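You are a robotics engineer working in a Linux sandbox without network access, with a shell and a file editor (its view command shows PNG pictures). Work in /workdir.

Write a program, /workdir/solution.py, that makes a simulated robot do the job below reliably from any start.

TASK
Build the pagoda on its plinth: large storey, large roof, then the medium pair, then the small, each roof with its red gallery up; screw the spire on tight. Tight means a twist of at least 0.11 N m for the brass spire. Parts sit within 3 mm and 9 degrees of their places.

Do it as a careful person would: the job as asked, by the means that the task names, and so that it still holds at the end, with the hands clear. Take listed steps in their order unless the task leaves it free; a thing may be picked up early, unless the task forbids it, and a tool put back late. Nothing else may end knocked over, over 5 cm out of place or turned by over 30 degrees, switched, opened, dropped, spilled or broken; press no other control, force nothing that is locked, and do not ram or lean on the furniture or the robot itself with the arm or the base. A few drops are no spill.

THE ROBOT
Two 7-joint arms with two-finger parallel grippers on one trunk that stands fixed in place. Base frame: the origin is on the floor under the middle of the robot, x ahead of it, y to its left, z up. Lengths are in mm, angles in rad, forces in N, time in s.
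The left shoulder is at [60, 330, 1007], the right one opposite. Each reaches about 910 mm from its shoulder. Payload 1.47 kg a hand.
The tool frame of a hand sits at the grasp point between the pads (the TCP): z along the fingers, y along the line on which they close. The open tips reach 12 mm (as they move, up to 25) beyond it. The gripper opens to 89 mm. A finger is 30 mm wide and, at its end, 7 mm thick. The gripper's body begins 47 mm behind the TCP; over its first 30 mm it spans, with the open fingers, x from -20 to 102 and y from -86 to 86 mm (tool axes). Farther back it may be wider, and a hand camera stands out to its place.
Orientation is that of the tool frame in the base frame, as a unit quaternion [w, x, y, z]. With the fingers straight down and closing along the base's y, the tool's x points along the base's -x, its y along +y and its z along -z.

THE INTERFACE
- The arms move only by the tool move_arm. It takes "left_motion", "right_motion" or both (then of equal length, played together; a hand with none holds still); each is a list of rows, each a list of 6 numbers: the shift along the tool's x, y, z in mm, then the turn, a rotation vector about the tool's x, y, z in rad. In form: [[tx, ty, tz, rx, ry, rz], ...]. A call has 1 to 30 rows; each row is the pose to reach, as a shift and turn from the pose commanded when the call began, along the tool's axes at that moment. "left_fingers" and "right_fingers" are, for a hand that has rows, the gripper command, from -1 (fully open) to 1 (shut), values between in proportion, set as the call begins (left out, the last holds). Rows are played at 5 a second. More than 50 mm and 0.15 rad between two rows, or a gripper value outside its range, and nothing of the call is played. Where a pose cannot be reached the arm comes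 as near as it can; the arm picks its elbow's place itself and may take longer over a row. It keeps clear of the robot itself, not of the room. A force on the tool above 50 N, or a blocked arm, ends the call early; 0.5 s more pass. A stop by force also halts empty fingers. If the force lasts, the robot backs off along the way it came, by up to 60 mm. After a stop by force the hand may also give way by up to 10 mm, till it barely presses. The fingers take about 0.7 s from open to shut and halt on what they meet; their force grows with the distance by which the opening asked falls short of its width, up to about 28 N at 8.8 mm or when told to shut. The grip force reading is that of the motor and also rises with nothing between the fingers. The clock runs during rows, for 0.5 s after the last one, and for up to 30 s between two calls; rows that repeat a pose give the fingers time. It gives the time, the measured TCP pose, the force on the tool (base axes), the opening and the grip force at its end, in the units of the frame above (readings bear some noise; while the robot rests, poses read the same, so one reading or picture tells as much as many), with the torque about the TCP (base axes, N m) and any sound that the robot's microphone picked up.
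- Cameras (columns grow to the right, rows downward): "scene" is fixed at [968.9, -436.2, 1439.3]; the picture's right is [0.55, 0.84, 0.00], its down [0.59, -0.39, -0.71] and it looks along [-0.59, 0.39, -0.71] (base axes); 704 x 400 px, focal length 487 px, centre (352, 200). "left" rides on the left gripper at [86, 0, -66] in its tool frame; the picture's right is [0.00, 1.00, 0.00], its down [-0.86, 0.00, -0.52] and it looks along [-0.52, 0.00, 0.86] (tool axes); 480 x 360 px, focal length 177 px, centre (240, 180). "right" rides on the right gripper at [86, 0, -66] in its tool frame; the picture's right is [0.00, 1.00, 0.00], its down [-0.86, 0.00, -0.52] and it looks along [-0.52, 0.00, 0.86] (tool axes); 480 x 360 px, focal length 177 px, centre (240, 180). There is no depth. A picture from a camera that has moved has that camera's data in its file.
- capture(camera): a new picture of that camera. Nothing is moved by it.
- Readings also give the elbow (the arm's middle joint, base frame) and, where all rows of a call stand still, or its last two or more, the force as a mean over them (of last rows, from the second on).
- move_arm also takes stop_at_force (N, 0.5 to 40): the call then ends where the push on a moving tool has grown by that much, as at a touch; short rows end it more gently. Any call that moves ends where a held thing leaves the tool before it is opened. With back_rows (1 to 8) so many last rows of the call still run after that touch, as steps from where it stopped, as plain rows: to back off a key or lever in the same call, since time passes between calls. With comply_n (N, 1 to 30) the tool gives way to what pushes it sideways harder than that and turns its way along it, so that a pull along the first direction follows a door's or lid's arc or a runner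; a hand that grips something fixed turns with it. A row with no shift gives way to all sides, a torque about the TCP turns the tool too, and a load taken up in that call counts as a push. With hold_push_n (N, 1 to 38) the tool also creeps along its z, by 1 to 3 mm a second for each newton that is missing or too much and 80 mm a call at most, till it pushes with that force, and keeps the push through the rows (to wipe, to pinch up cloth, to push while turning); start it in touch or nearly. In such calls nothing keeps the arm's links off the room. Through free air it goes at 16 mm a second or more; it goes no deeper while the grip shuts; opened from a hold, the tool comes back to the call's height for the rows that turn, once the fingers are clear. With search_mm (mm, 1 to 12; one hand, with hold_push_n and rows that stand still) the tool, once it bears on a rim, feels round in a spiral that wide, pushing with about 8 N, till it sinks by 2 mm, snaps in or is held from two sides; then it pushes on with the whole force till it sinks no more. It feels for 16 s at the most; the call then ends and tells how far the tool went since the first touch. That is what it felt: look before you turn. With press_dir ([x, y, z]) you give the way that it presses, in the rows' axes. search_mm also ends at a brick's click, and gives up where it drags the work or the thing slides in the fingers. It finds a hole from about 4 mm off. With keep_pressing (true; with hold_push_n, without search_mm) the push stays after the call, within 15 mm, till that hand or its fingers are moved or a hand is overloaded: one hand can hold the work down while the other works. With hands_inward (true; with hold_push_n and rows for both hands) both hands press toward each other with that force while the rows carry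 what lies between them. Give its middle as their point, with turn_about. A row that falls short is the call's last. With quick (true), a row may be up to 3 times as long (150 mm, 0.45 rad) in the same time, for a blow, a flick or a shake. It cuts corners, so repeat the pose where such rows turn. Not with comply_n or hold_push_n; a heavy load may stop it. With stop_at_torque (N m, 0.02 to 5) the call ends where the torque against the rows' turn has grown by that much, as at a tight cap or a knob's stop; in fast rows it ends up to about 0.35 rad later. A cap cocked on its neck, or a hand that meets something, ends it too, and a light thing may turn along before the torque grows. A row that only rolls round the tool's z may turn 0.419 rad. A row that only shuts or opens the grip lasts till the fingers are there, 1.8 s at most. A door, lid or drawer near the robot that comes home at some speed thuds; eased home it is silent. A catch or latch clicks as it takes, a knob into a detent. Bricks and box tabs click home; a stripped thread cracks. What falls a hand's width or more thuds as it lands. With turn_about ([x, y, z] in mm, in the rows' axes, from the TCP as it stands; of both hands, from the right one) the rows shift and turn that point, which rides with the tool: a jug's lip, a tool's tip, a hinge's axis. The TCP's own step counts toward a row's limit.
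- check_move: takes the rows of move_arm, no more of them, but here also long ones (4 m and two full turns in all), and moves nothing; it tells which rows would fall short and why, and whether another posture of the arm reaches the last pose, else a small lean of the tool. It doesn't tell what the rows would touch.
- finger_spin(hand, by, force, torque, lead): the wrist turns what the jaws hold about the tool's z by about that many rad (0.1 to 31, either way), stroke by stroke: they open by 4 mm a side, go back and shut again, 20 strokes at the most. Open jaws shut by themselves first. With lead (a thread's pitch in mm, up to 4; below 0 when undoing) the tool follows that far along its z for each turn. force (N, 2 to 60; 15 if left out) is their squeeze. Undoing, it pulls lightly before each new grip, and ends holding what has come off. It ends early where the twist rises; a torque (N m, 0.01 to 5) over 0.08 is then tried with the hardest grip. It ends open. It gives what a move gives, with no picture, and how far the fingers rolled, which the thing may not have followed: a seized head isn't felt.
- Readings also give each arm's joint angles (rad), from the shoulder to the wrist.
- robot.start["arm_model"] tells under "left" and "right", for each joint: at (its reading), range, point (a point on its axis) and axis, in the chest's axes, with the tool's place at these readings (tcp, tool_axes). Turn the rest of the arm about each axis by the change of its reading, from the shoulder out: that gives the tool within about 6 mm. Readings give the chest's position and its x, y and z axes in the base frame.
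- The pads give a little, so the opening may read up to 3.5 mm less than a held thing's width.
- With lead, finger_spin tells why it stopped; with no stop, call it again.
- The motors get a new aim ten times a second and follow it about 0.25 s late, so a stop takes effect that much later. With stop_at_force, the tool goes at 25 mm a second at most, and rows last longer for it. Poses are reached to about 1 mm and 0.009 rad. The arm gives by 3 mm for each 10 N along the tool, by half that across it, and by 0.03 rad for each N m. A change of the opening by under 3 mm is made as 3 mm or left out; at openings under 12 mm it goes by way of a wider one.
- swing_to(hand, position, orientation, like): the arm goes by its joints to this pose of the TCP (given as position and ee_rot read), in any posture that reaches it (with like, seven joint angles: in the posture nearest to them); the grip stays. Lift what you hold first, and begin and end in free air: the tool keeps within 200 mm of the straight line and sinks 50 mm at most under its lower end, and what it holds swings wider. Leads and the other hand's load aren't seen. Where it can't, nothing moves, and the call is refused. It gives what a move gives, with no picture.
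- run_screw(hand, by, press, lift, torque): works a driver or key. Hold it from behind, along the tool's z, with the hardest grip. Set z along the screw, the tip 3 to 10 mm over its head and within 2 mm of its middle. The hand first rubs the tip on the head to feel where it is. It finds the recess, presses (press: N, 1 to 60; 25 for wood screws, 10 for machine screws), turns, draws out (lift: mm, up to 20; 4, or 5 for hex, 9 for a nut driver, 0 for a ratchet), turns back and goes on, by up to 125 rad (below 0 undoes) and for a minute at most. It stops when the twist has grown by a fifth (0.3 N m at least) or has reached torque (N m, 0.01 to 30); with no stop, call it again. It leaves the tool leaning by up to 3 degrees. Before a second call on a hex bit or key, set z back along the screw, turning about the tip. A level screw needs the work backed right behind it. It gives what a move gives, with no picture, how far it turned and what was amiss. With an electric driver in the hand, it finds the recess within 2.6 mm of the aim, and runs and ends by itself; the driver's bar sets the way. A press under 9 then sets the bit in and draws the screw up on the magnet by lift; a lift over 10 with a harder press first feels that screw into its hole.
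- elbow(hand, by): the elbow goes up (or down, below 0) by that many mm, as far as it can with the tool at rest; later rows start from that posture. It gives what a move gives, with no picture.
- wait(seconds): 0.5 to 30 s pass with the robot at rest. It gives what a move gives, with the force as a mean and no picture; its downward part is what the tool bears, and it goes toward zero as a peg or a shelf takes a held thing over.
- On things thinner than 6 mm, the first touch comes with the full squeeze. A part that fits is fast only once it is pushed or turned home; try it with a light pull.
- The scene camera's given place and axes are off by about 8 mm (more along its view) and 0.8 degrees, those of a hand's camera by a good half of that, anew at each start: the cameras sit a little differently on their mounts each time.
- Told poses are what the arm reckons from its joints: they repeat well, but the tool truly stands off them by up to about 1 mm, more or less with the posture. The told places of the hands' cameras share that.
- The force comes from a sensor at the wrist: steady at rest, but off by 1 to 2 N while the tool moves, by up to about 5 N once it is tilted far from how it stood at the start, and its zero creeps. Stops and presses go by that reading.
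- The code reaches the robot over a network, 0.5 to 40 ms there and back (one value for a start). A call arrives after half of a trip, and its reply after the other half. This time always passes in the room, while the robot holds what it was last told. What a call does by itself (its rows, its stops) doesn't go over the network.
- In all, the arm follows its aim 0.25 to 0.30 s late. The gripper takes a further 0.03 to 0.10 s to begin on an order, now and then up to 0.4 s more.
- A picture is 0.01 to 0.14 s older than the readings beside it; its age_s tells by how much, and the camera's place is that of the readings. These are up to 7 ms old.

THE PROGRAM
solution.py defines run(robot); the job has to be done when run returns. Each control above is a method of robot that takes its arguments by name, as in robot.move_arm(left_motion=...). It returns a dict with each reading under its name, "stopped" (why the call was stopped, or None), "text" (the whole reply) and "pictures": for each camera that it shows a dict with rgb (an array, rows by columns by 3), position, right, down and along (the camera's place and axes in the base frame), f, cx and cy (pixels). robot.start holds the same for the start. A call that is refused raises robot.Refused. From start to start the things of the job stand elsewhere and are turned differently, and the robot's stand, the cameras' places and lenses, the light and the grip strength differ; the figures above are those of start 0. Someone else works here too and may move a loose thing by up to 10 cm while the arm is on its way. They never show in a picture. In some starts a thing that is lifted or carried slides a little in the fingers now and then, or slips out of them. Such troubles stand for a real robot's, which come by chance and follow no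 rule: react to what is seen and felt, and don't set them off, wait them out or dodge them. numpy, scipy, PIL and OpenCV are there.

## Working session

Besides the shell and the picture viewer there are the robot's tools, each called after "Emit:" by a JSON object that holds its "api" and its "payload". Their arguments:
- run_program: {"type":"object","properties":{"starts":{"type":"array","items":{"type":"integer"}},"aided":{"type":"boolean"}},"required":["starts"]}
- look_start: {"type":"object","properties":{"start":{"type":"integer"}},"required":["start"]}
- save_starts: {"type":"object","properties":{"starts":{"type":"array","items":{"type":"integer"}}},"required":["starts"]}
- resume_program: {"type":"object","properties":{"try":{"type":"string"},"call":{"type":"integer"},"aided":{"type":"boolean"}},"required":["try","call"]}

Start 0 reads:
t: 0.0
left_position: [451.7, 101.2, 1043.1]
left_ee_rot: [0.0, 0.0, 1.0, 0.0]
left_contact_force: [0.0, 0.0, 0.0]
left_torque: [0.0, 0.0, 0.0]
left_width: 88.7
left_grip_force: 0.0
left_joint angles: [0.482, -0.089, 0.044, 1.92, 0.005, 1.309, -2.616]
left_elbow: [82.0, 315.9, 1303.0]
right_position: [429.1, -317.7, 1066.2]
right_ee_rot: [-0.001, 0.0, 1.0, 0.0]
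right_contact_force: [0.0, 0.0, 0.0]
right_torque: [0.0, 0.0, 0.0]
right_width: 88.7
right_grip_force: 0.1
right_joint angles: [-1.114, -0.646, 0.838, 2.096, 0.464, 1.52, 2.726]
right_elbow: [29.1, -179.9, 1261.9]
chest position: [0.1, -0.1, 1007.1]
chest axes: [[1.0, -0.0002, 0.0], [0.0002, 1.0, 0.0], [0.0, 0.0, 1.0]]
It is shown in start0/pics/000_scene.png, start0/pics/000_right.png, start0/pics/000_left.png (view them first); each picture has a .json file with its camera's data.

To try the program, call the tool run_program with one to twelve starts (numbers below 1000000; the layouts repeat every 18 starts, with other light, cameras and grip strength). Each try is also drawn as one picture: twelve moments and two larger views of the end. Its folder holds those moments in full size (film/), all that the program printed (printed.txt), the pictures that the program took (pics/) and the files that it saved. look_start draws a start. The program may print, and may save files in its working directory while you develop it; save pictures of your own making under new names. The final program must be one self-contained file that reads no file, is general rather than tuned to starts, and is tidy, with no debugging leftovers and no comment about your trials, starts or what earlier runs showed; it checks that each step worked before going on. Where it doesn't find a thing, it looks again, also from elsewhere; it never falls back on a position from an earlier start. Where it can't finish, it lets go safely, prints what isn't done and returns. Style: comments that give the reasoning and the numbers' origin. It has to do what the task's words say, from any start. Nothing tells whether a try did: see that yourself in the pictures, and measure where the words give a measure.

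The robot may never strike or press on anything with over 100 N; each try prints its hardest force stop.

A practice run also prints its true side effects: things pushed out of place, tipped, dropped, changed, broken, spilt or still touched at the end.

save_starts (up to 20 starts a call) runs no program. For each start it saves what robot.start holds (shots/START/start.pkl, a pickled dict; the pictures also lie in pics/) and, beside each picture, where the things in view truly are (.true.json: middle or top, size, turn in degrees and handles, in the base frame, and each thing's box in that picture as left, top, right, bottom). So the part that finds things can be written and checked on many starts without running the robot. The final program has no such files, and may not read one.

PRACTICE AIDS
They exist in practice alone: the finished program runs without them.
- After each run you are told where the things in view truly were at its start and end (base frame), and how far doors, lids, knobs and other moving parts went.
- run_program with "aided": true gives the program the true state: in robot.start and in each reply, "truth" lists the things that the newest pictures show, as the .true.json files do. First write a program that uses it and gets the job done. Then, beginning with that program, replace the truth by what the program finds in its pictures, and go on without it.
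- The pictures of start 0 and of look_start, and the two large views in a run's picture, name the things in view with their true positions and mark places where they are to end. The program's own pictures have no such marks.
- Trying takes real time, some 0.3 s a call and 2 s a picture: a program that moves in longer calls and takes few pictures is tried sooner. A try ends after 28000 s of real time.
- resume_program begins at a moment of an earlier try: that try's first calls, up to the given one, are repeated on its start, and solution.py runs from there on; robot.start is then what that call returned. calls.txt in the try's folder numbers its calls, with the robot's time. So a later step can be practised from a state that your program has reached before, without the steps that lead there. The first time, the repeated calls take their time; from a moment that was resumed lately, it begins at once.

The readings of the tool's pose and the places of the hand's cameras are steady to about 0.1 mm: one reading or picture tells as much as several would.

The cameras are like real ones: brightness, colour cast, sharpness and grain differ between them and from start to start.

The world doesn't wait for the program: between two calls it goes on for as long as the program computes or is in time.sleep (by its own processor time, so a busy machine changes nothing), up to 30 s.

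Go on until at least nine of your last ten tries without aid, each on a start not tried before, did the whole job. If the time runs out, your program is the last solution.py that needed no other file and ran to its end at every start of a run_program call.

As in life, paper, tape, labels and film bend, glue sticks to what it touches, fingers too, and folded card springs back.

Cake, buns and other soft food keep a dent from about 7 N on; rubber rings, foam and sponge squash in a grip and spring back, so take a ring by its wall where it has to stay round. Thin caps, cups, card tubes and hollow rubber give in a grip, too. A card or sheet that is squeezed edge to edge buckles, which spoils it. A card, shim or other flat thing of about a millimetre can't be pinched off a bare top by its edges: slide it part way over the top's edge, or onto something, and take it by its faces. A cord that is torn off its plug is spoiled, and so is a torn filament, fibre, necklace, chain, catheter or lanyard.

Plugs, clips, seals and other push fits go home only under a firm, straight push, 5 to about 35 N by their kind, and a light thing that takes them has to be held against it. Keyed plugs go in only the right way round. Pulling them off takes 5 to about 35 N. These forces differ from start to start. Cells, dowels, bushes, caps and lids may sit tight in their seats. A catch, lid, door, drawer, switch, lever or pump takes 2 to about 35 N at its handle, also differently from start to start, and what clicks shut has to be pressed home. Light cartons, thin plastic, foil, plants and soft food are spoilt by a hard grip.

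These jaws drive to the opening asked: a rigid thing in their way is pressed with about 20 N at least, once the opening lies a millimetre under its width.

```bash
cd /workdir && ls -laR . | head -50 && cat start0/pics/*.json; nproc; python3 -c "import cv2, scipy, numpy; print(cv2.__version__, scipy.__version__, numpy.__version__)"
```

```text
.:
total 16
drwxr-xr-x  4 agent agent 4096 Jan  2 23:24 .
drwxr-xr-x 22 root  root  4096 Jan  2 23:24 ..
drwxr-xr-x  2 agent agent 4096 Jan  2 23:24 pics
drwxr-xr-x  3 agent agent 4096 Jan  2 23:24 start0

./pics:
total 8
drwxr-xr-x 2 agent agent 4096 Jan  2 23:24 .
drwxr-xr-x 4 agent agent 4096 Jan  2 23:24 ..

./start0:
total 12
drwxr-xr-x 3 agent agent 4096 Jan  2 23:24 .
drwxr-xr-x 4 agent agent 4096 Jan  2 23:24 ..
drwxr-xr-x 2 agent agent 4096 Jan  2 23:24 pics

./start0/pics:
total 1000
drwxr-xr-x 2 agent agent   4096 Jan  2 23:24 .
drwxr-xr-x 3 agent agent   4096 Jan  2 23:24 ..
-rw-r--r-- 1 agent agent    194 Jan  1  1970 000_left.json
-rw-r--r-- 1 agent agent 259345 Jan  1  1970 000_left.png
-rw-r--r-- 1 agent agent    193 Jan  1  1970 000_right.json
-rw-r--r-- 1 agent agent 294929 Jan  1  1970 000_right.png
-rw-r--r-- 1 agent agent    196 Jan  1  1970 000_scene.json
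-rw-r--r-- 1 agent agent 438483 Jan  1  1970 000_scene.png
{"position": [364.1, 101.7, 1108.8], "right": [0.0016, 1.0, -0.0002], "down": [0.8559, -0.0012, 0.5172], "along": [0.5172, -0.001, -0.8559], "f": 176.6, "cx": 240.0, "cy": 180.0, "age_s": 0.121}{"position": [342.7, -318.4, 1132.9], "right": [0.0002, 1.0, 0.0003], "down": [0.8565, -0.0003, 0.5162], "along": [0.5162, 0.0001, -0.8565], "f": 176.6, "cx": 240.0, "cy": 180.0, "age_s": 0.09}{"position": [968.9, -436.2, 1439.3], "right": [0.5486, 0.8361, 0.0], "down": [0.5907, -0.3876, -0.7077], "along": [-0.5917, 0.3882, -0.7065], "f": 487.1, "cx": 352.0, "cy": 200.0, "age_s": 0.094}2
4.12.0 1.16.1 2.3.5
```

View /workdir/start0/pics/000_scene.png

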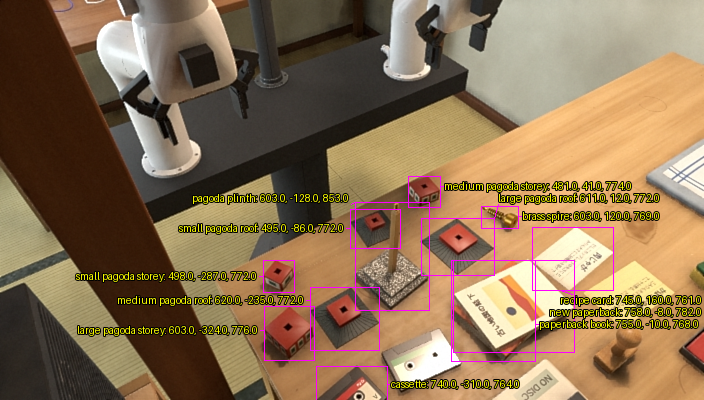

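View /workdir/start0/pics/000_right.png

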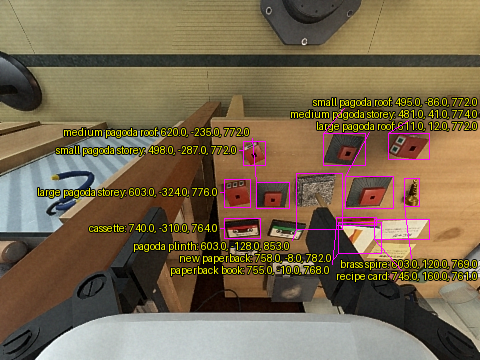

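View /workdir/start0/pics/000_left.png

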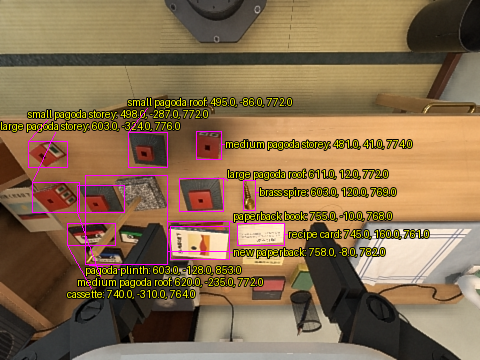

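Emit:
{"api": "save_starts", "payload": {"starts": [0,1,2,3,4,5,6,7,8,9,10,11,12,13,14,15,16,17]}}

```text
shots/0: start.pkl, pics/000_scene.true.json, pics/000_right.true.json, pics/000_left.true.json
shots/1: start.pkl, pics/000_scene.true.json, pics/000_right.true.json, pics/000_left.true.json
shots/2: start.pkl, pics/000_scene.true.json, pics/000_right.true.json, pics/000_left.true.json
shots/3: start.pkl, pics/000_scene.true.json, pics/000_right.true.json, pics/000_left.true.json
shots/4: start.pkl, pics/000_scene.true.json, pics/000_right.true.json, pics/000_left.true.json
shots/5: start.pkl, pics/000_scene.true.json, pics/000_right.true.json, pics/000_left.true.json
shots/6: start.pkl, pics/000_scene.true.json, pics/000_right.true.json, pics/000_left.true.json
shots/7: start.pkl, pics/000_scene.true.json, pics/000_right.true.json, pics/000_left.true.json
shots/8: start.pkl, pics/000_scene.true.json, pics/000_right.true.json, pics/000_left.true.json
shots/9: start.pkl, pics/000_scene.true.json, pics/000_right.true.json, pics/000_left.true.json
shots/10: start.pkl, pics/000_scene.true.json, pics/000_right.true.json, pics/000_left.true.json
shots/11: start.pkl, pics/000_scene.true.json, pics/000_right.true.json, pics/000_left.true.json
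shots/12: start.pkl, pics/000_scene.true.json, pics/000_right.true.json, pics/000_left.true.json
shots/13: start.pkl, pics/000_scene.true.json, pics/000_right.true.json, pics/000_left.true.json
shots/14: start.pkl, pics/000_scene.true.json, pics/000_right.true.json, pics/000_left.true.json
shots/15: start.pkl, pics/000_scene.true.json, pics/000_right.true.json, pics/000_left.true.json
shots/16: start.pkl, pics/000_scene.true.json, pics/000_right.true.json, pics/000_left.true.json
shots/17: start.pkl, pics/000_scene.true.json, pics/000_right.true.json, pics/000_left.true.json
```

```bash
cd /workdir && ls -R shots/0; cat shots/0/pics/000_scene.true.json; python3 -c "
import pickle
s=pickle.load(open('shots/0/start.pkl','rb'))
for k,v in s.items():
    if k=='pictures':
        for c,p in v.items(): print(c,{a:(b if a!='rgb' else b.shape) for a,b in p.items()})
    else: print(k,v)
"
```

```text
shots/0:
pics
start.pkl

shots/0/pics:
000_left.json
000_left.png
000_left.true.json
000_right.json
000_right.png
000_right.true.json
000_scene.json
000_scene.png
000_scene.true.json
{"time_s": 0.0, "things": [{"name": "pagoda plinth", "centre": [603.0, -128.0, 853.0], "size": [88.0, 88.0, 185.0], "yaw": -83.0, "tilt": 0, "foot_top_z": [760.0, 945.0], "box": [355, 202, 429, 310]}, {"name": "large pagoda storey", "centre": [603.0, -324.0, 776.0], "size": [52.0, 52.0, 32.0], "yaw": -166.0, "tilt": 0, "foot_top_z": [760.0, 792.0], "box": [264, 306, 314, 360]}, {"name": "large pagoda roof", "centre": [611.0, 12.0, 772.0], "size": [92.0, 92.0, 23.0], "yaw": -87.0, "tilt": 0, "foot_top_z": [760.0, 783.0], "box": [421, 218, 494, 275]}, {"name": "medium pagoda storey", "centre": [481.0, 41.0, 774.0], "size": [44.0, 44.0, 28.0], "yaw": -8.0, "tilt": 0, "foot_top_z": [760.0, 788.0], "box":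 [408, 176, 440, 207]}, {"name": "medium pagoda roof", "centre": [620.0, -235.0, 772.0], "size": [80.0, 80.0, 23.0], "yaw": -90.0, "tilt": 0, "foot_top_z": [760.0, 783.0], "box": [310, 287, 379, 350]}, {"name": "small pagoda storey", "centre": [498.0, -287.0, 772.0], "size": [36.0, 36.0, 25.0], "yaw": 117.0, "tilt": 0, "foot_top_z": [760.0, 785.0], "box": [263, 260, 294, 292]}, {"name": "small pagoda roof", "centre": [495.0, -86.0, 772.0], "size": [68.0, 68.0, 23.0], "yaw": -96.0, "tilt": 0, "foot_top_z": [760.0, 783.0], "box": [350, 209, 400, 248]}, {"name": "brass spire", "centre": [603.0, 120.0, 769.0], "size": [26.0, 25.0, 70.0], "yaw": -79.0, "tilt": 99, "foot_top_z": [751.0, 787.0], "box": [481, 206, 518, 228]}, {"name": "recipe card", "centre": [745.0, 160.0, 761.0], "size": [127.0, 76.0, 2.0], "yaw": -86.0, "tilt": 0, "foot_top_z": [759.0, 763.0], "box": [532, 227, 613, 290]}, {"name": "new paperback", "centre": [758.0, -8.0, 782.0], "size": [150.0, 105.0, 12.0], "yaw": -97.0, "tilt": 0, "foot_top_z": [776.0, 788.0], "box": [453, 260, 574, 352]}, {"name": "paperback book", "centre": [755.0, -10.0, 768.0], "size": [150.0, 105.0, 16.0], "yaw": -84.0, "tilt": 0, "foot_top_z": [760.0, 776.0], "box": [451, 260, 535, 361]}, {"name": "cassette", "centre": [740.0, -310.0, 764.0], "size": [100.0, 64.0, 9.0], "yaw": -82.0, "tilt": 0, "foot_top_z": [760.0, 769.0], "box": [316, 366, 387, 400]}]}stopped None
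text t: 0.0
left_position: [451.7, 101.2, 1043.1]
left_ee_rot: [0.0, 0.0, 1.0, 0.0]
left_contact_force: [0.0, 0.0, 0.0]
left_torque: [0.0, 0.0, 0.0]
left_width: 88.7
left_grip_force: 0.0
left_joint angles: [0.482, -0.089, 0.044, 1.92, 0.005, 1.309, -2.616]
left_elbow: [82.0, 315.9, 1303.0]
right_position: [429.1, -317.7, 1066.2]
right_ee_rot: [-0.001, 0.0, 1.0, 0.0]
right_contact_force: [0.0, 0.0, 0.0]
right_torque: [0.0, 0.0, 0.0]
right_width: 88.7
right_grip_force: 0.1
right_joint angles: [-1.114, -0.646, 0.838, 2.096, 0.464, 1.52, 2.726]
right_elbow: [29.1, -179.9, 1261.9]
chest position: [0.1, -0.1, 1007.1]
chest axes: [[1.0, -0.0002, 0.0], [0.0002, 1.0, 0.0], [0.0, 0.0, 1.0]]
t 0.0
left_position [451.7, 101.2, 1043.1]
left_ee_rot [0.0, 0.0, 1.0, 0.0]
left_contact_force [0.0, 0.0, 0.0]
left_torque [0.0, 0.0, 0.0]
left_width 88.7
left_grip_force 0.0
left_joint angles [0.482, -0.089, 0.044, 1.92, 0.005, 1.309, -2.616]
left_elbow [82.0, 315.9, 1303.0]
right_position [429.1, -317.7, 1066.2]
right_ee_rot [-0.001, 0.0, 1.0, 0.0]
right_contact_force [0.0, 0.0, 0.0]
right_torque [0.0, 0.0, 0.0]
right_width 88.7
right_grip_force 0.1
right_joint angles [-1.114, -0.646, 0.838, 2.096, 0.464, 1.52, 2.726]
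right_elbow [29.1, -179.9, 1261.9]
chest position [0.1, -0.1, 1007.1]
chest axes [[1.0, -0.0002, 0.0], [0.0002, 1.0, 0.0], [0.0, 0.0, 1.0]]
scene {'position': array([ 968.9, -436.2, 1439.3]), 'right': array([0.5486, 0.8361, 0.    ]), 'down': array([ 0.5907, -0.3876, -0.7077]), 'along': array([-0.5917,  0.3882, -0.7065]), 'f': 487.1, 'cx': 352.0, 'cy': 200.0, 'age_s': 0.094, 'rgb': (400, 704, 3)}
right {'position': array([ 342.7, -318.4, 1132.9]), 'right': array([2.e-04, 1.e+00, 3.e-04]), 'down': array([ 8.565e-01, -3.000e-04,  5.162e-01]), 'along': array([ 5.162e-01,  1.000e-04, -8.565e-01]), 'f': 176.6, 'cx': 240.0, 'cy': 180.0, 'age_s': 0.09, 'rgb': (360, 480, 3)}
left {'position': array([ 364.1,  101.7, 1108.8]), 'right': array([ 1.6e-03,  1.0e+00, -2.0e-04]), 'down': array([ 0.8559, -0.0012,  0.5172]), 'along': array([ 0.5172, -0.001 , -0.8559]), 'f': 176.6, 'cx': 240.0, 'cy': 180.0, 'age_s': 0.121, 'rgb': (360, 480, 3)}
arm_model {'left': {'at': [0.48258, -0.08814, 0.04398, 1.92021, 0.00436, 1.30917, -2.61695], 'range': [[-3.05433, 3.05433], [-2.02458, 2.05949], [-3.05433, 3.05433], [-0.05236, 3.15905], [-3.05433, 3.05433], [-1.65806, 3.10669], [-3.05433, 3.05433]], 'point': [[60.0, 330.0, 0.0], [60.0, 330.0, 0.0], [37.1, 342.0, 291.9], [82.3, 315.7, 296.5], [385.8, 139.5, 282.9], [385.8, 139.5, 282.9], [451.5, 101.3, 185.9]], 'axis': [[0.0, 0.0, -1.0], [0.464, 0.8858, 0.0], [0.078, -0.0409, -0.9961], [0.5024, 0.8646, 0.0039], [-0.8358, 0.4845, 0.2584], [0.5014, 0.8652, -0.0004], [-0.0001, 0.0005, 1.0]], 'slides': [False, False, False, False, False, False, False], 'tcp': [451.6, 101.2, 36.1], 'tool_axes': [[-1.0, 0.0006, -0.0001], [0.0006, 1.0, -0.0005], [0.0001, -0.0005, -1.0]]}, 'right': {'at': [-1.11404, -0.64664, 0.83793, 2.09684, 0.46443, 1.51983, 2.72586], 'range':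 [[-3.05433, 3.05433], [-2.02458, 2.05949], [-3.05433, 3.05433], [-0.05236, 3.15905], [-3.05433, 3.05433], [-1.65806, 3.10669], [-3.05433, 3.05433]], 'point': [[60.0, -330.0, 0.0], [60.0, -330.0, 0.0], [-17.9, -171.6, 233.8], [29.5, -179.5, 255.0], [359.9, -287.0, 306.3], [359.9, -287.0, 306.3], [429.3, -317.6, 209.2]], 'axis': [[0.0, 0.0, 1.0], [0.8975, 0.4411, 0.0], [-0.2658, 0.5407, 0.7981], [0.3388, 0.8275, -0.4478], [0.914, -0.4024, -0.0521], [0.4029, 0.9152, -0.0005], [-0.0013, 0.0, -1.0]], 'slides': [False, False, False, False, False, False, False], 'tcp': [429.1, -317.6, 59.4], 'tool_axes': [[-1.0, -0.001, 0.0013], [-0.001, 1.0, 0.0], [-0.0013, 0.0, -1.0]]}}
```

```bash
cd /workdir && cat > survey.py <<'E'
import pickle,json,sys,glob
import numpy as np, cv2
for i in map(int,sys.argv[1:]):
    s=pickle.load(open(f'shots/{i}/start.pkl','rb'))
    th={}
    for c in ['scene','left','right']:
        for t in json.load(open(f'shots/{i}/pics/000_{c}.true.json'))['things']:
            th.setdefault(t['name'],dict(t,c=''))['c']+=c[0]
    print('---',i,s['left_position'],s['right_position'],s['chest position'],s['pictures']['scene']['position'],s['pictures']['scene']['f'],s['pictures']['left']['f'])
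    for n,t in th.items():
        if 'pagoda' in n or 'spire' in n: print('  ',n,t['centre'],t['size'],t['yaw'],t['tilt'],t['foot_top_z'],t['c'])
    print('   other:',[(n,t['centre'],t['size']) for n,t in th.items() if not('pagoda' in n or 'spire' in n)])
E
python3 survey.py $(seq 0 17)
python3 -c "
import cv2,numpy as np
for k in range(3):
    ims=[cv2.imread(f'shots/{i}/pics/000_scene.png') for i in range(6*k,6*k+6)]
    cv2.imwrite(f'pics/m{k}.png',np.vstack([np.hstack(ims[j:j+2]) for j in (0,2,4)]))
"
```

```text
--- 0 [451.7, 101.2, 1043.1] [429.1, -317.7, 1066.2] [0.1, -0.1, 1007.1] [ 968.9 -436.2 1439.3] 487.1 176.6
   pagoda plinth [603.0, -128.0, 853.0] [88.0, 88.0, 185.0] -83.0 0 [760.0, 945.0] slr
   large pagoda storey [603.0, -324.0, 776.0] [52.0, 52.0, 32.0] -166.0 0 [760.0, 792.0] slr
   large pagoda roof [611.0, 12.0, 772.0] [92.0, 92.0, 23.0] -87.0 0 [760.0, 783.0] slr
   medium pagoda storey [481.0, 41.0, 774.0] [44.0, 44.0, 28.0] -8.0 0 [760.0, 788.0] slr
   medium pagoda roof [620.0, -235.0, 772.0] [80.0, 80.0, 23.0] -90.0 0 [760.0, 783.0] slr
   small pagoda storey [498.0, -287.0, 772.0] [36.0, 36.0, 25.0] 117.0 0 [760.0, 785.0] slr
   small pagoda roof [495.0, -86.0, 772.0] [68.0, 68.0, 23.0] -96.0 0 [760.0, 783.0] slr
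   brass spire [603.0, 120.0, 769.0] [26.0, 25.0, 70.0] -79.0 99 [751.0, 787.0] slr
   other: [('recipe card', [745.0, 160.0, 761.0], [127.0, 76.0, 2.0]), ('new paperback', [758.0, -8.0, 782.0], [150.0, 105.0, 12.0]), ('paperback book', [755.0, -10.0, 768.0], [150.0, 105.0, 16.0]), ('cassette', [740.0, -310.0, 764.0], [100.0, 64.0, 9.0])]
--- 1 [378.7, 101.0, 1096.7] [397.3, -237.3, 1097.5] [0.0, 0.1, 1007.0] [1025.7   57.3 1530.3] 503.3 176.6
   pagoda plinth [682.0, -41.0, 853.0] [88.0, 88.0, 185.0] -89.0 0 [760.0, 945.0] slr
   large pagoda storey [566.0, -204.0, 776.0] [52.0, 52.0, 32.0] -93.0 0 [760.0, 792.0] slr
   large pagoda roof [671.0, 123.0, 772.0] [92.0, 92.0, 23.0] -109.0 0 [760.0, 783.0] slr
   medium pagoda storey [654.0, 226.0, 774.0] [44.0, 44.0, 28.0] 91.0 0 [760.0, 788.0] slr
   medium pagoda roof [668.0, -186.0, 772.0] [80.0, 80.0, 23.0] -96.0 0 [760.0, 783.0] slr
   small pagoda storey [551.0, -277.0, 772.0] [36.0, 36.0, 25.0] 83.0 0 [760.0, 785.0] slr
   small pagoda roof [560.0, -53.0, 772.0] [68.0, 68.0, 23.0] -118.0 0 [760.0, 783.0] slr
   brass spire [551.0, 53.0, 769.0] [26.0, 25.0, 70.0] 117.0 99 [751.0, 787.0] slr
   other: []
--- 2 [374.1, 115.5, 1086.5] [406.7, -220.7, 1059.3] [-0.0, 0.2, 1007.0] [1024.5  356.7 1346.1] 536.8 176.6
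   pagoda plinth [607.0, -115.0, 853.0] [88.0, 88.0, 185.0] -172.0 0 [760.0, 945.0] slr
   large pagoda storey [585.0, -329.0, 776.0] [52.0, 52.0, 32.0] 70.0 0 [760.0, 792.0] slr
   large pagoda roof [608.0, 164.0, 772.0] [92.0, 92.0, 23.0] -57.0 0 [760.0, 783.0] slr
   medium pagoda storey [651.0, 0.0, 774.0] [44.0, 44.0, 28.0] 102.0 0 [760.0, 788.0] slr
   medium pagoda roof [636.0, -225.0, 772.0] [80.0, 80.0, 23.0] -92.0 0 [760.0, 783.0] slr
   small pagoda storey [539.0, -248.0, 772.0] [36.0, 36.0, 25.0] 5.0 0 [760.0, 785.0] slr
   small pagoda roof [495.0, -159.0, 772.0] [68.0, 68.0, 23.0] -87.0 0 [760.0, 783.0] slr
   brass spire [491.0, 138.0, 769.0] [26.0, 25.0, 70.0] 53.0 99 [751.0, 787.0] slr
   other: []
--- 3 [436.1, 154.6, 1028.7] [434.8, -157.9, 1021.1] [0.1, 0.1, 1007.1] [ 854.2 -227.8 1564.3] 495.6 176.6
   pagoda plinth [582.0, -12.0, 853.0] [88.0, 88.0, 185.0] -95.0 0 [760.0, 945.0] slr
   large pagoda storey [460.0, -108.0, 776.0] [52.0, 52.0, 32.0] -98.0 0 [760.0, 792.0] slr
   large pagoda roof [543.0, 121.0, 772.0] [92.0, 92.0, 23.0] 21.0 0 [760.0, 783.0] slr
   medium pagoda storey [486.0, 229.0, 774.0] [44.0, 44.0, 28.0] -91.0 0 [760.0, 788.0] slr
   medium pagoda roof [562.0, -178.0, 772.0] [80.0, 80.0, 23.0] 103.0 0 [760.0, 783.0] slr
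   small pagoda storey [437.0, -197.0, 772.0] [36.0, 36.0, 25.0] -30.0 0 [760.0, 785.0] slr
   small pagoda roof [471.0, -6.0, 772.0] [68.0, 68.0, 23.0] -92.0 0 [760.0, 783.0] slr
   brass spire [558.0, 236.0, 769.0] [26.0, 25.0, 70.0] -148.0 99 [751.0, 787.0] slrTraceback (most recent call last):
  File "/workdir/survey.py", line 12, in <module>
    print('   other:',[(n,t['centre'],t['size']) for n,t in th.items() if not('pagoda' in n or 'spire' in n)])
                                      ~^^^^^^^^
KeyError: 'size'
```

View /workdir/pics/m0.png

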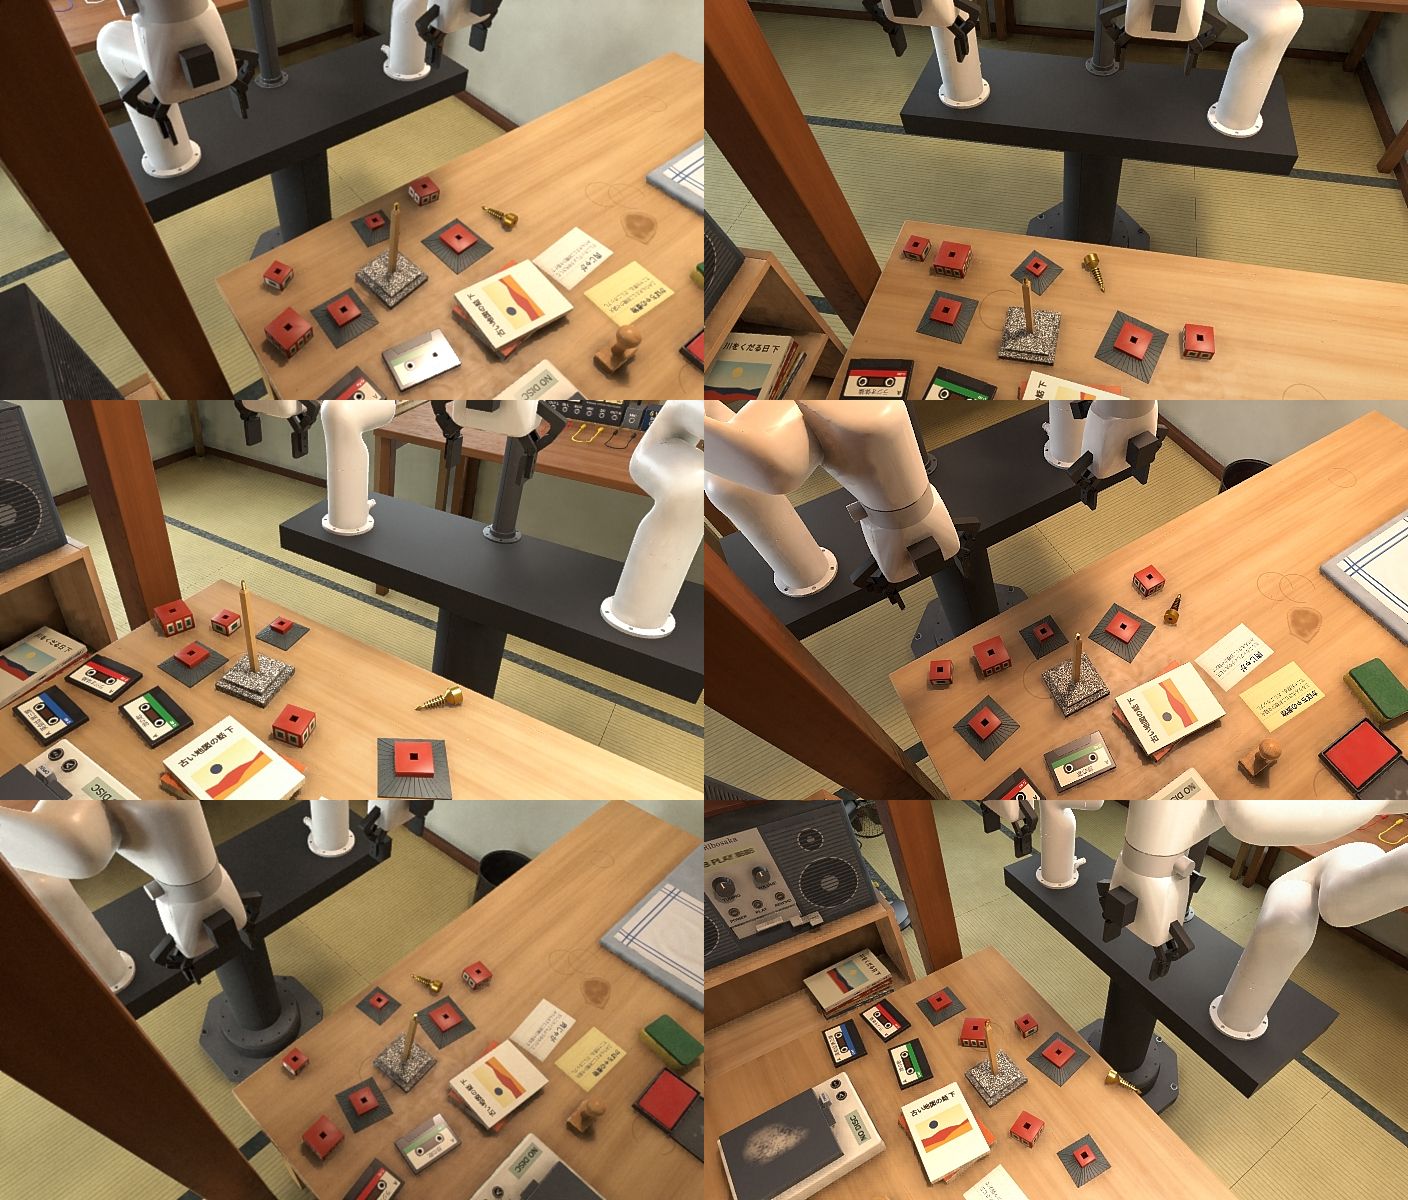

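View /workdir/pics/m1.png

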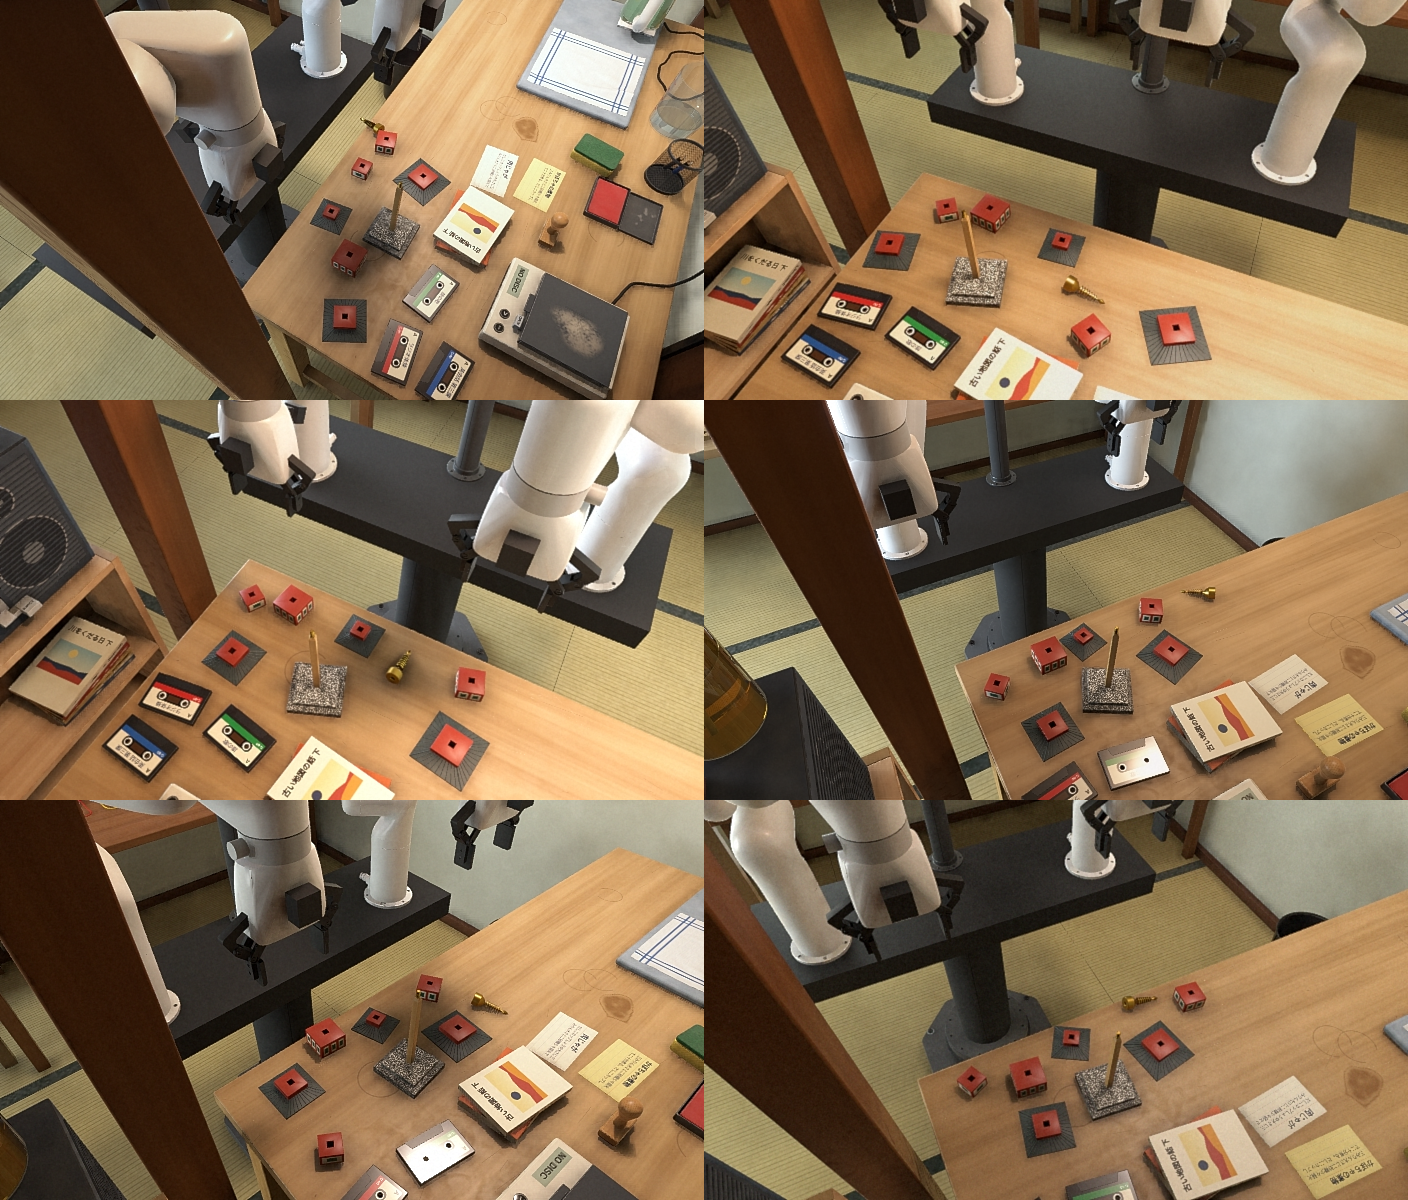

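View /workdir/pics/m2.png

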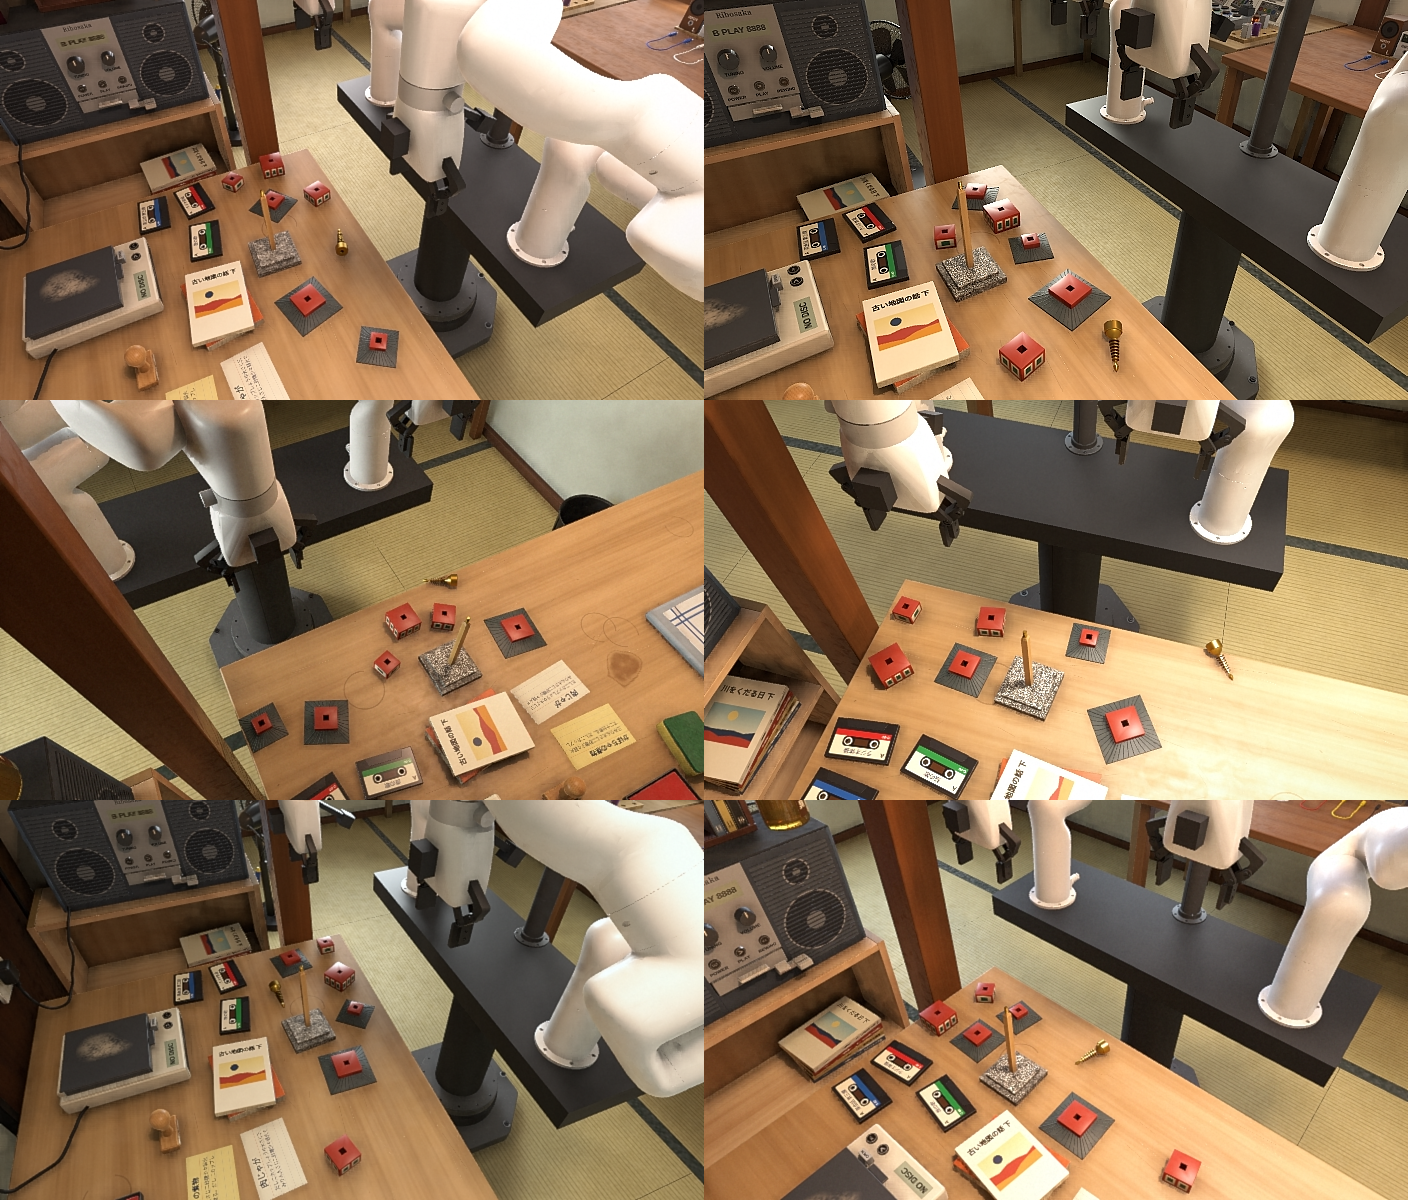

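```bash
cd /workdir && cat > survey.py <<'E'
import pickle,json,sys,glob
import numpy as np, cv2
seen={}
for i in map(int,sys.argv[1:]):
    s=pickle.load(open(f'shots/{i}/start.pkl','rb'))
    th={}
    for c in ['scene','left','right']:
        for t in json.load(open(f'shots/{i}/pics/000_{c}.true.json'))['things']:
            th.setdefault(t['name'],dict(t,c=''))['c']+=c[0]
    o=f"{i} L{np.round(s['left_position']).astype(int)} R{np.round(s['right_position']).astype(int)} f{s['pictures']['left']['f']}\n   "
    for n,t in th.items():
        if 'pagoda' in n or 'spire' in n:
            o+=f" {''.join(w[0] for w in n.split())}({t['centre'][0]:.0f},{t['centre'][1]:.0f},{t['yaw']:.0f}){'' if t['c']=='slr' else t['c']}"
            seen.setdefault(n,set()).add((tuple(t['size']),t['tilt'],tuple(t['foot_top_z'])))
        else: seen.setdefault(n,set()).add((i,str({k:v for k,v in t.items() if k not in('box','name','c')})))
    print(o)
for n,v in seen.items(): print(n, v if ('pagoda' in n or 'spire' in n) else sorted(v)[0])
E
python3 survey.py $(seq 0 17)
```

```text
0 L[ 452  101 1043] R[ 429 -318 1066] f176.6
    pp(603,-128,-83) lps(603,-324,-166) lpr(611,12,-87) mps(481,41,-8) mpr(620,-235,-90) sps(498,-287,117) spr(495,-86,-96) bs(603,120,-79)
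1 L[ 379  101 1097] R[ 397 -237 1098] f176.6
    pp(682,-41,-89) lps(566,-204,-93) lpr(671,123,-109) mps(654,226,91) mpr(668,-186,-96) sps(551,-277,83) spr(560,-53,-118) bs(551,53,117)
2 L[ 374  116 1086] R[ 407 -221 1059] f176.6
    pp(607,-115,-172) lps(585,-329,70) lpr(608,164,-57) mps(651,0,102) mpr(636,-225,-92) sps(539,-248,5) spr(495,-159,-87) bs(491,138,53)
3 L[ 436  155 1029] R[ 435 -158 1021] f176.6
    pp(582,-12,-95) lps(460,-108,-98) lpr(543,121,21) mps(486,229,-91) mpr(562,-178,103) sps(437,-197,-30) spr(471,-6,-92) bs(558,236,-148)
4 L[ 427  180 1048] R[ 423 -186 1033] f176.6
    pp(660,0,-87) lps(669,-211,4) lpr(650,125,-101) mps(624,255,-12) mpr(668,-114,75) sps(522,-156,96) spr(533,53,5) bs(559,165,-78)
5 L[ 381  263 1078] R[ 388  -56 1110] f176.6
    pp(578,150,2) lps(556,42,-41) lpr(453,185,-169) mps(592,275,-158) mpr(576,-76,-179) sps(462,87,-2) spr(544,374,174) bs(391,309,-155)
6 L[ 387   62 1090] R[ 311 -238 1026] f176.6
    pp(470,-55,-90) lps(428,-153,1) lpr(467,96,-106) mps(350,144,-72) mpr(481,-259,-61) sps(340,50,-86) spr(343,-83,7) bs(290,179,-106)
7 L[ 371  125 1118] R[ 411 -213 1076] f176.6
    pp(574,-100,-72) lps(439,-145,83) lpr(539,225,29) mps(597,108,59) mpr(571,-272,17) sps(461,-224,129) spr(450,0,-85) bs(525,72,174)
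8 L[ 452  199 1054] R[ 431 -169 1018] f176.6
    pp(567,-14,-68) lps(445,-134,82) lpr(556,218,172) mps(442,206,17) mpr(580,-173,-97) sps(466,-210,149) spr(437,-1,-92) bs(459,89,-92)
9 L[ 378  104 1064] R[ 475 -343 1063] f176.6
    pp(662,-100,-118) lps(552,-163,-90) lpr(647,50,-72) mps(543,76,148) mpr(686,-221,4) sps(571,-275,-42) spr(543,-83,-165) bs(541,202,-40)
10 L[ 434  162 1069] R[ 416 -202 1032] f176.6
    pp(510,-49,-82) lps(370,-120,-95) lpr(512,73,-94) mps(400,118,-58) mpr(414,-227,-179) sps(544,-248,57) spr(396,-22,108) bs(507,175,112)
11 L[ 422  189 1087] R[ 435 -160 1040] f176.6
    pp(640,62,84) lps(567,-54,-7) lpr(608,185,100) mps(538,296,-6) mpr(659,-61,-102) sps(533,-143,-154) spr(529,47,-30) bs(504,210,174)
12 L[ 399  332 1056] R[ 386  -70 1117] f176.6
    pp(577,120,87) lps(492,-133,-98) lpr(560,262,-76) mps(432,7,106) mpr(531,-16,125) sps(594,-120,-54) spr(484,392,-125) bs(442,152,-20)
13 L[ 459  204 1068] R[ 372 -120 1078] f176.6
    pp(683,66,-180) lps(576,-37,89) lpr(571,192,15) mps(690,258,15) mpr(585,-135,-126) sps(686,-36,160) spr(566,57,163) bs(571,307,148)
14 L[ 372  276 1094] R[ 460  -54 1037] f176.6
    pp(623,217,-90) lps(501,182,2) lpr(614,376,173) mps(526,261,145) mpr(617,-38,-114) sps(569,109,18) spr(577,-143,-86) bs(444,306,-32)
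15 L[ 340  194 1118] R[ 502  -83 1085] f176.6
    pp(535,64,-96) lps(563,-168,51) lpr(561,227,-58) mps(436,-36,10) mpr(530,-50,-96) sps(452,-190,175) spr(425,137,-178) bs(403,363,128)
16 L[ 380  265 1099] R[ 485  -96 1017] f176.6
    pp(559,119,-85) lps(445,-2,31) lpr(517,237,-2) mps(586,402,-164) mpr(535,-107,-81) sps(438,-128,-90) spr(448,107,-41) bs(592,-1,-176)
17 L[ 346  183 1112] R[ 436 -157 1062] f176.6
    pp(580,23,-88) lps(578,-184,0) lpr(580,170,-89) mps(547,348,-170) mpr(559,-92,-91) sps(465,-168,-54) spr(464,-74,81) bs(451,101,72)
pagoda plinth {((88.0, 88.0, 185.0), 0, (760.0, 945.0))}
large pagoda storey {((52.0, 52.0, 32.0), 0, (760.0, 792.0))}
large pagoda roof {((92.0, 92.0, 23.0), 0, (760.0, 783.0))}
medium pagoda storey {((44.0, 44.0, 28.0), 0, (760.0, 788.0))}
medium pagoda roof {((80.0, 80.0, 23.0), 0, (760.0, 783.0))}
small pagoda storey {((36.0, 36.0, 25.0), 0, (760.0, 785.0))}
small pagoda roof {((68.0, 68.0, 23.0), 0, (760.0, 783.0))}
brass spire {((26.0, 25.0, 70.0), 100, (751.0, 787.0)), ((26.0, 25.0, 70.0), 102, (749.0, 787.0)), ((26.0, 25.0, 70.0), 99, (751.0, 787.0))}
recipe card (0, "{'centre': [745.0, 160.0, 761.0], 'size': [127.0, 76.0, 2.0], 'yaw': -86.0, 'tilt': 0, 'foot_top_z': [759.0, 763.0]}")
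new paperback (0, "{'centre': [758.0, -8.0, 782.0], 'size': [150.0, 105.0, 12.0], 'yaw': -97.0, 'tilt': 0, 'foot_top_z': [776.0, 788.0]}")
paperback book (0, "{'centre': [755.0, -10.0, 768.0], 'size': [150.0, 105.0, 16.0], 'yaw': -84.0, 'tilt': 0, 'foot_top_z': [760.0, 776.0]}")
cassette (0, "{'centre': [740.0, -310.0, 764.0], 'size': [100.0, 64.0, 9.0], 'yaw': -82.0, 'tilt': 0, 'foot_top_z': [760.0, 769.0]}")
eject key (3, "{'centre': [721.0, -434.0, 905.0], 'handles': [[710.0, -424.0, 910.0]], 'moves': 'slides', 'axis': [0.0, 0.0, -1.0], 'now': -0.0, 'shut_open': [0.0, 8.0]}")
right bench drawer (3, "{'centre': [589.0, 85.0, 645.0], 'handles': [[372.0, 85.0, 669.0]], 'moves': 'slides', 'axis': [-1.0, 0.0, 0.0], 'now': 0.0, 'shut_open': [0.0, 320.0]}")
fabric mist bottle (9, "{'centre': [710.0, -554.0, 1191.0], 'size': [74.0, 72.0, 158.0], 'yaw': -100.0, 'tilt': 0, 'foot_top_z': [1112.0, 1270.0]}")
radio play key (9, "{'centre': [890.0, -492.0, 970.0], 'handles': [[890.0, -490.0, 970.0]], 'moves': 'slides', 'axis': [0.0, -1.0, 0.0], 'now': -0.0, 'shut_open': [0.0, 2.0]}")
radio volume dial (15, "{'centre': [758.0, -385.0, 1027.0], 'handles': [[758.0, -383.0, 1027.0]], 'moves': 'turns', 'axis': [0.0, -1.0, 0.0], 'pivot': [758.0, -394.0, 1027.0], 'now': 0.0, 'shut_open': [0.0, 270.0]}")
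radio rewind key (15, "{'centre': [748.0, -392.0, 970.0], 'handles': [[748.0, -390.0, 970.0]], 'moves': 'slides', 'axis': [0.0, -1.0, 0.0], 'now': -0.0, 'shut_open': [0.0, 2.0]}")
radio tuning dial (16, "{'centre': [822.0, -335.0, 1027.0], 'handles': [[822.0, -333.0, 1027.0]], 'moves': 'turns', 'axis': [0.0, -1.0, 0.0], 'pivot': [822.0, -344.0, 1027.0], 'now': 0.0, 'shut_open': [0.0, 280.0]}")
boxed cassette (17, "{'centre': [676.0, -502.0, 1179.0], 'size': [17.0, 69.0, 109.0], 'yaw': 180.0, 'tilt': 0, 'foot_top_z': [1124.0, 1233.0]}")
```

Emit:
{"api": "look_start", "payload": {"start": 13}}

```text
t: 0.0
left_position: [458.8, 204.3, 1068.3]
left_ee_rot: [0.0, 0.0, 1.0, 0.0]
left_contact_force: [0.0, 0.0, 0.0]
left_torque: [0.0, 0.0, 0.0]
left_width: 88.7
left_grip_force: 0.1
left_joint angles: [1.161, -0.295, -0.737, 1.967, -0.199, 1.4, -2.662]
left_elbow: [73.0, 388.0, 1299.2]
right_position: [372.5, -120.3, 1077.5]
right_ee_rot: [0.0, 0.0, 1.0, 0.0]
right_contact_force: [0.0, 0.0, 0.0]
right_torque: [0.0, 0.0, 0.0]
right_width: 88.7
right_grip_force: 0.0
right_joint angles: [1.073, -0.38, -0.391, 2.068, -0.143, 1.429, -2.414]
right_elbow: [47.1, -395.1, 1296.9]
chest position: [0.0, 0.1, 1006.9]
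chest axes: [[1.0, -0.0002, 0.0], [0.0002, 1.0, 0.0], [0.0, 0.0, 1.0]]
pictures: runs/002_start13/pics/000_scene.png, runs/002_start13/pics/000_right.png, runs/002_start13/pics/000_left.png
```

```bash
cd /workdir && python3 -c "
import cv2,numpy as np
a=cv2.imread('shots/13/pics/000_scene.png')[160:400,200:460]
cv2.imwrite('pics/z.png',cv2.resize(a,None,fx=4,fy=4,interpolation=cv2.INTER_CUBIC))
"
```

```text
(no output)
```

View /workdir/pics/z.png

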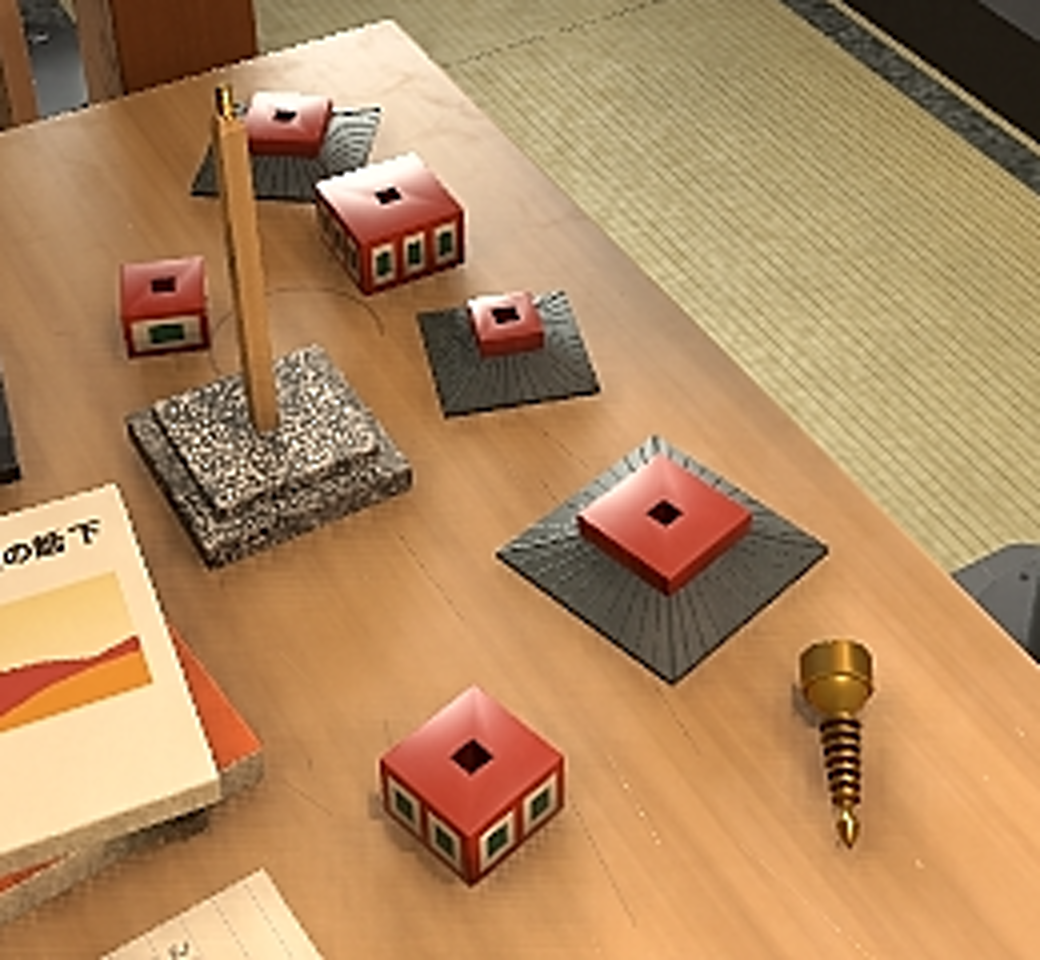

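View /workdir/runs/002_start13/pics/000_scene.png

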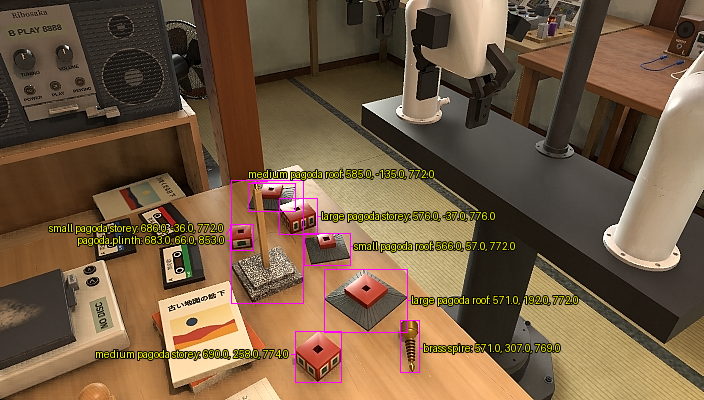

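```bash
cd /workdir && python3 -c "
import cv2,numpy as np
a=np.hstack([cv2.imread(f'shots/13/pics/000_{c}.png') for c in ('right','left')])
cv2.imwrite('pics/z.png',cv2.resize(a,None,fx=1.7,fy=1.7,interpolation=cv2.INTER_CUBIC))
"; ls runs runs/*
```

```text
runs:
002_start13

runs/002_start13:
pics
```

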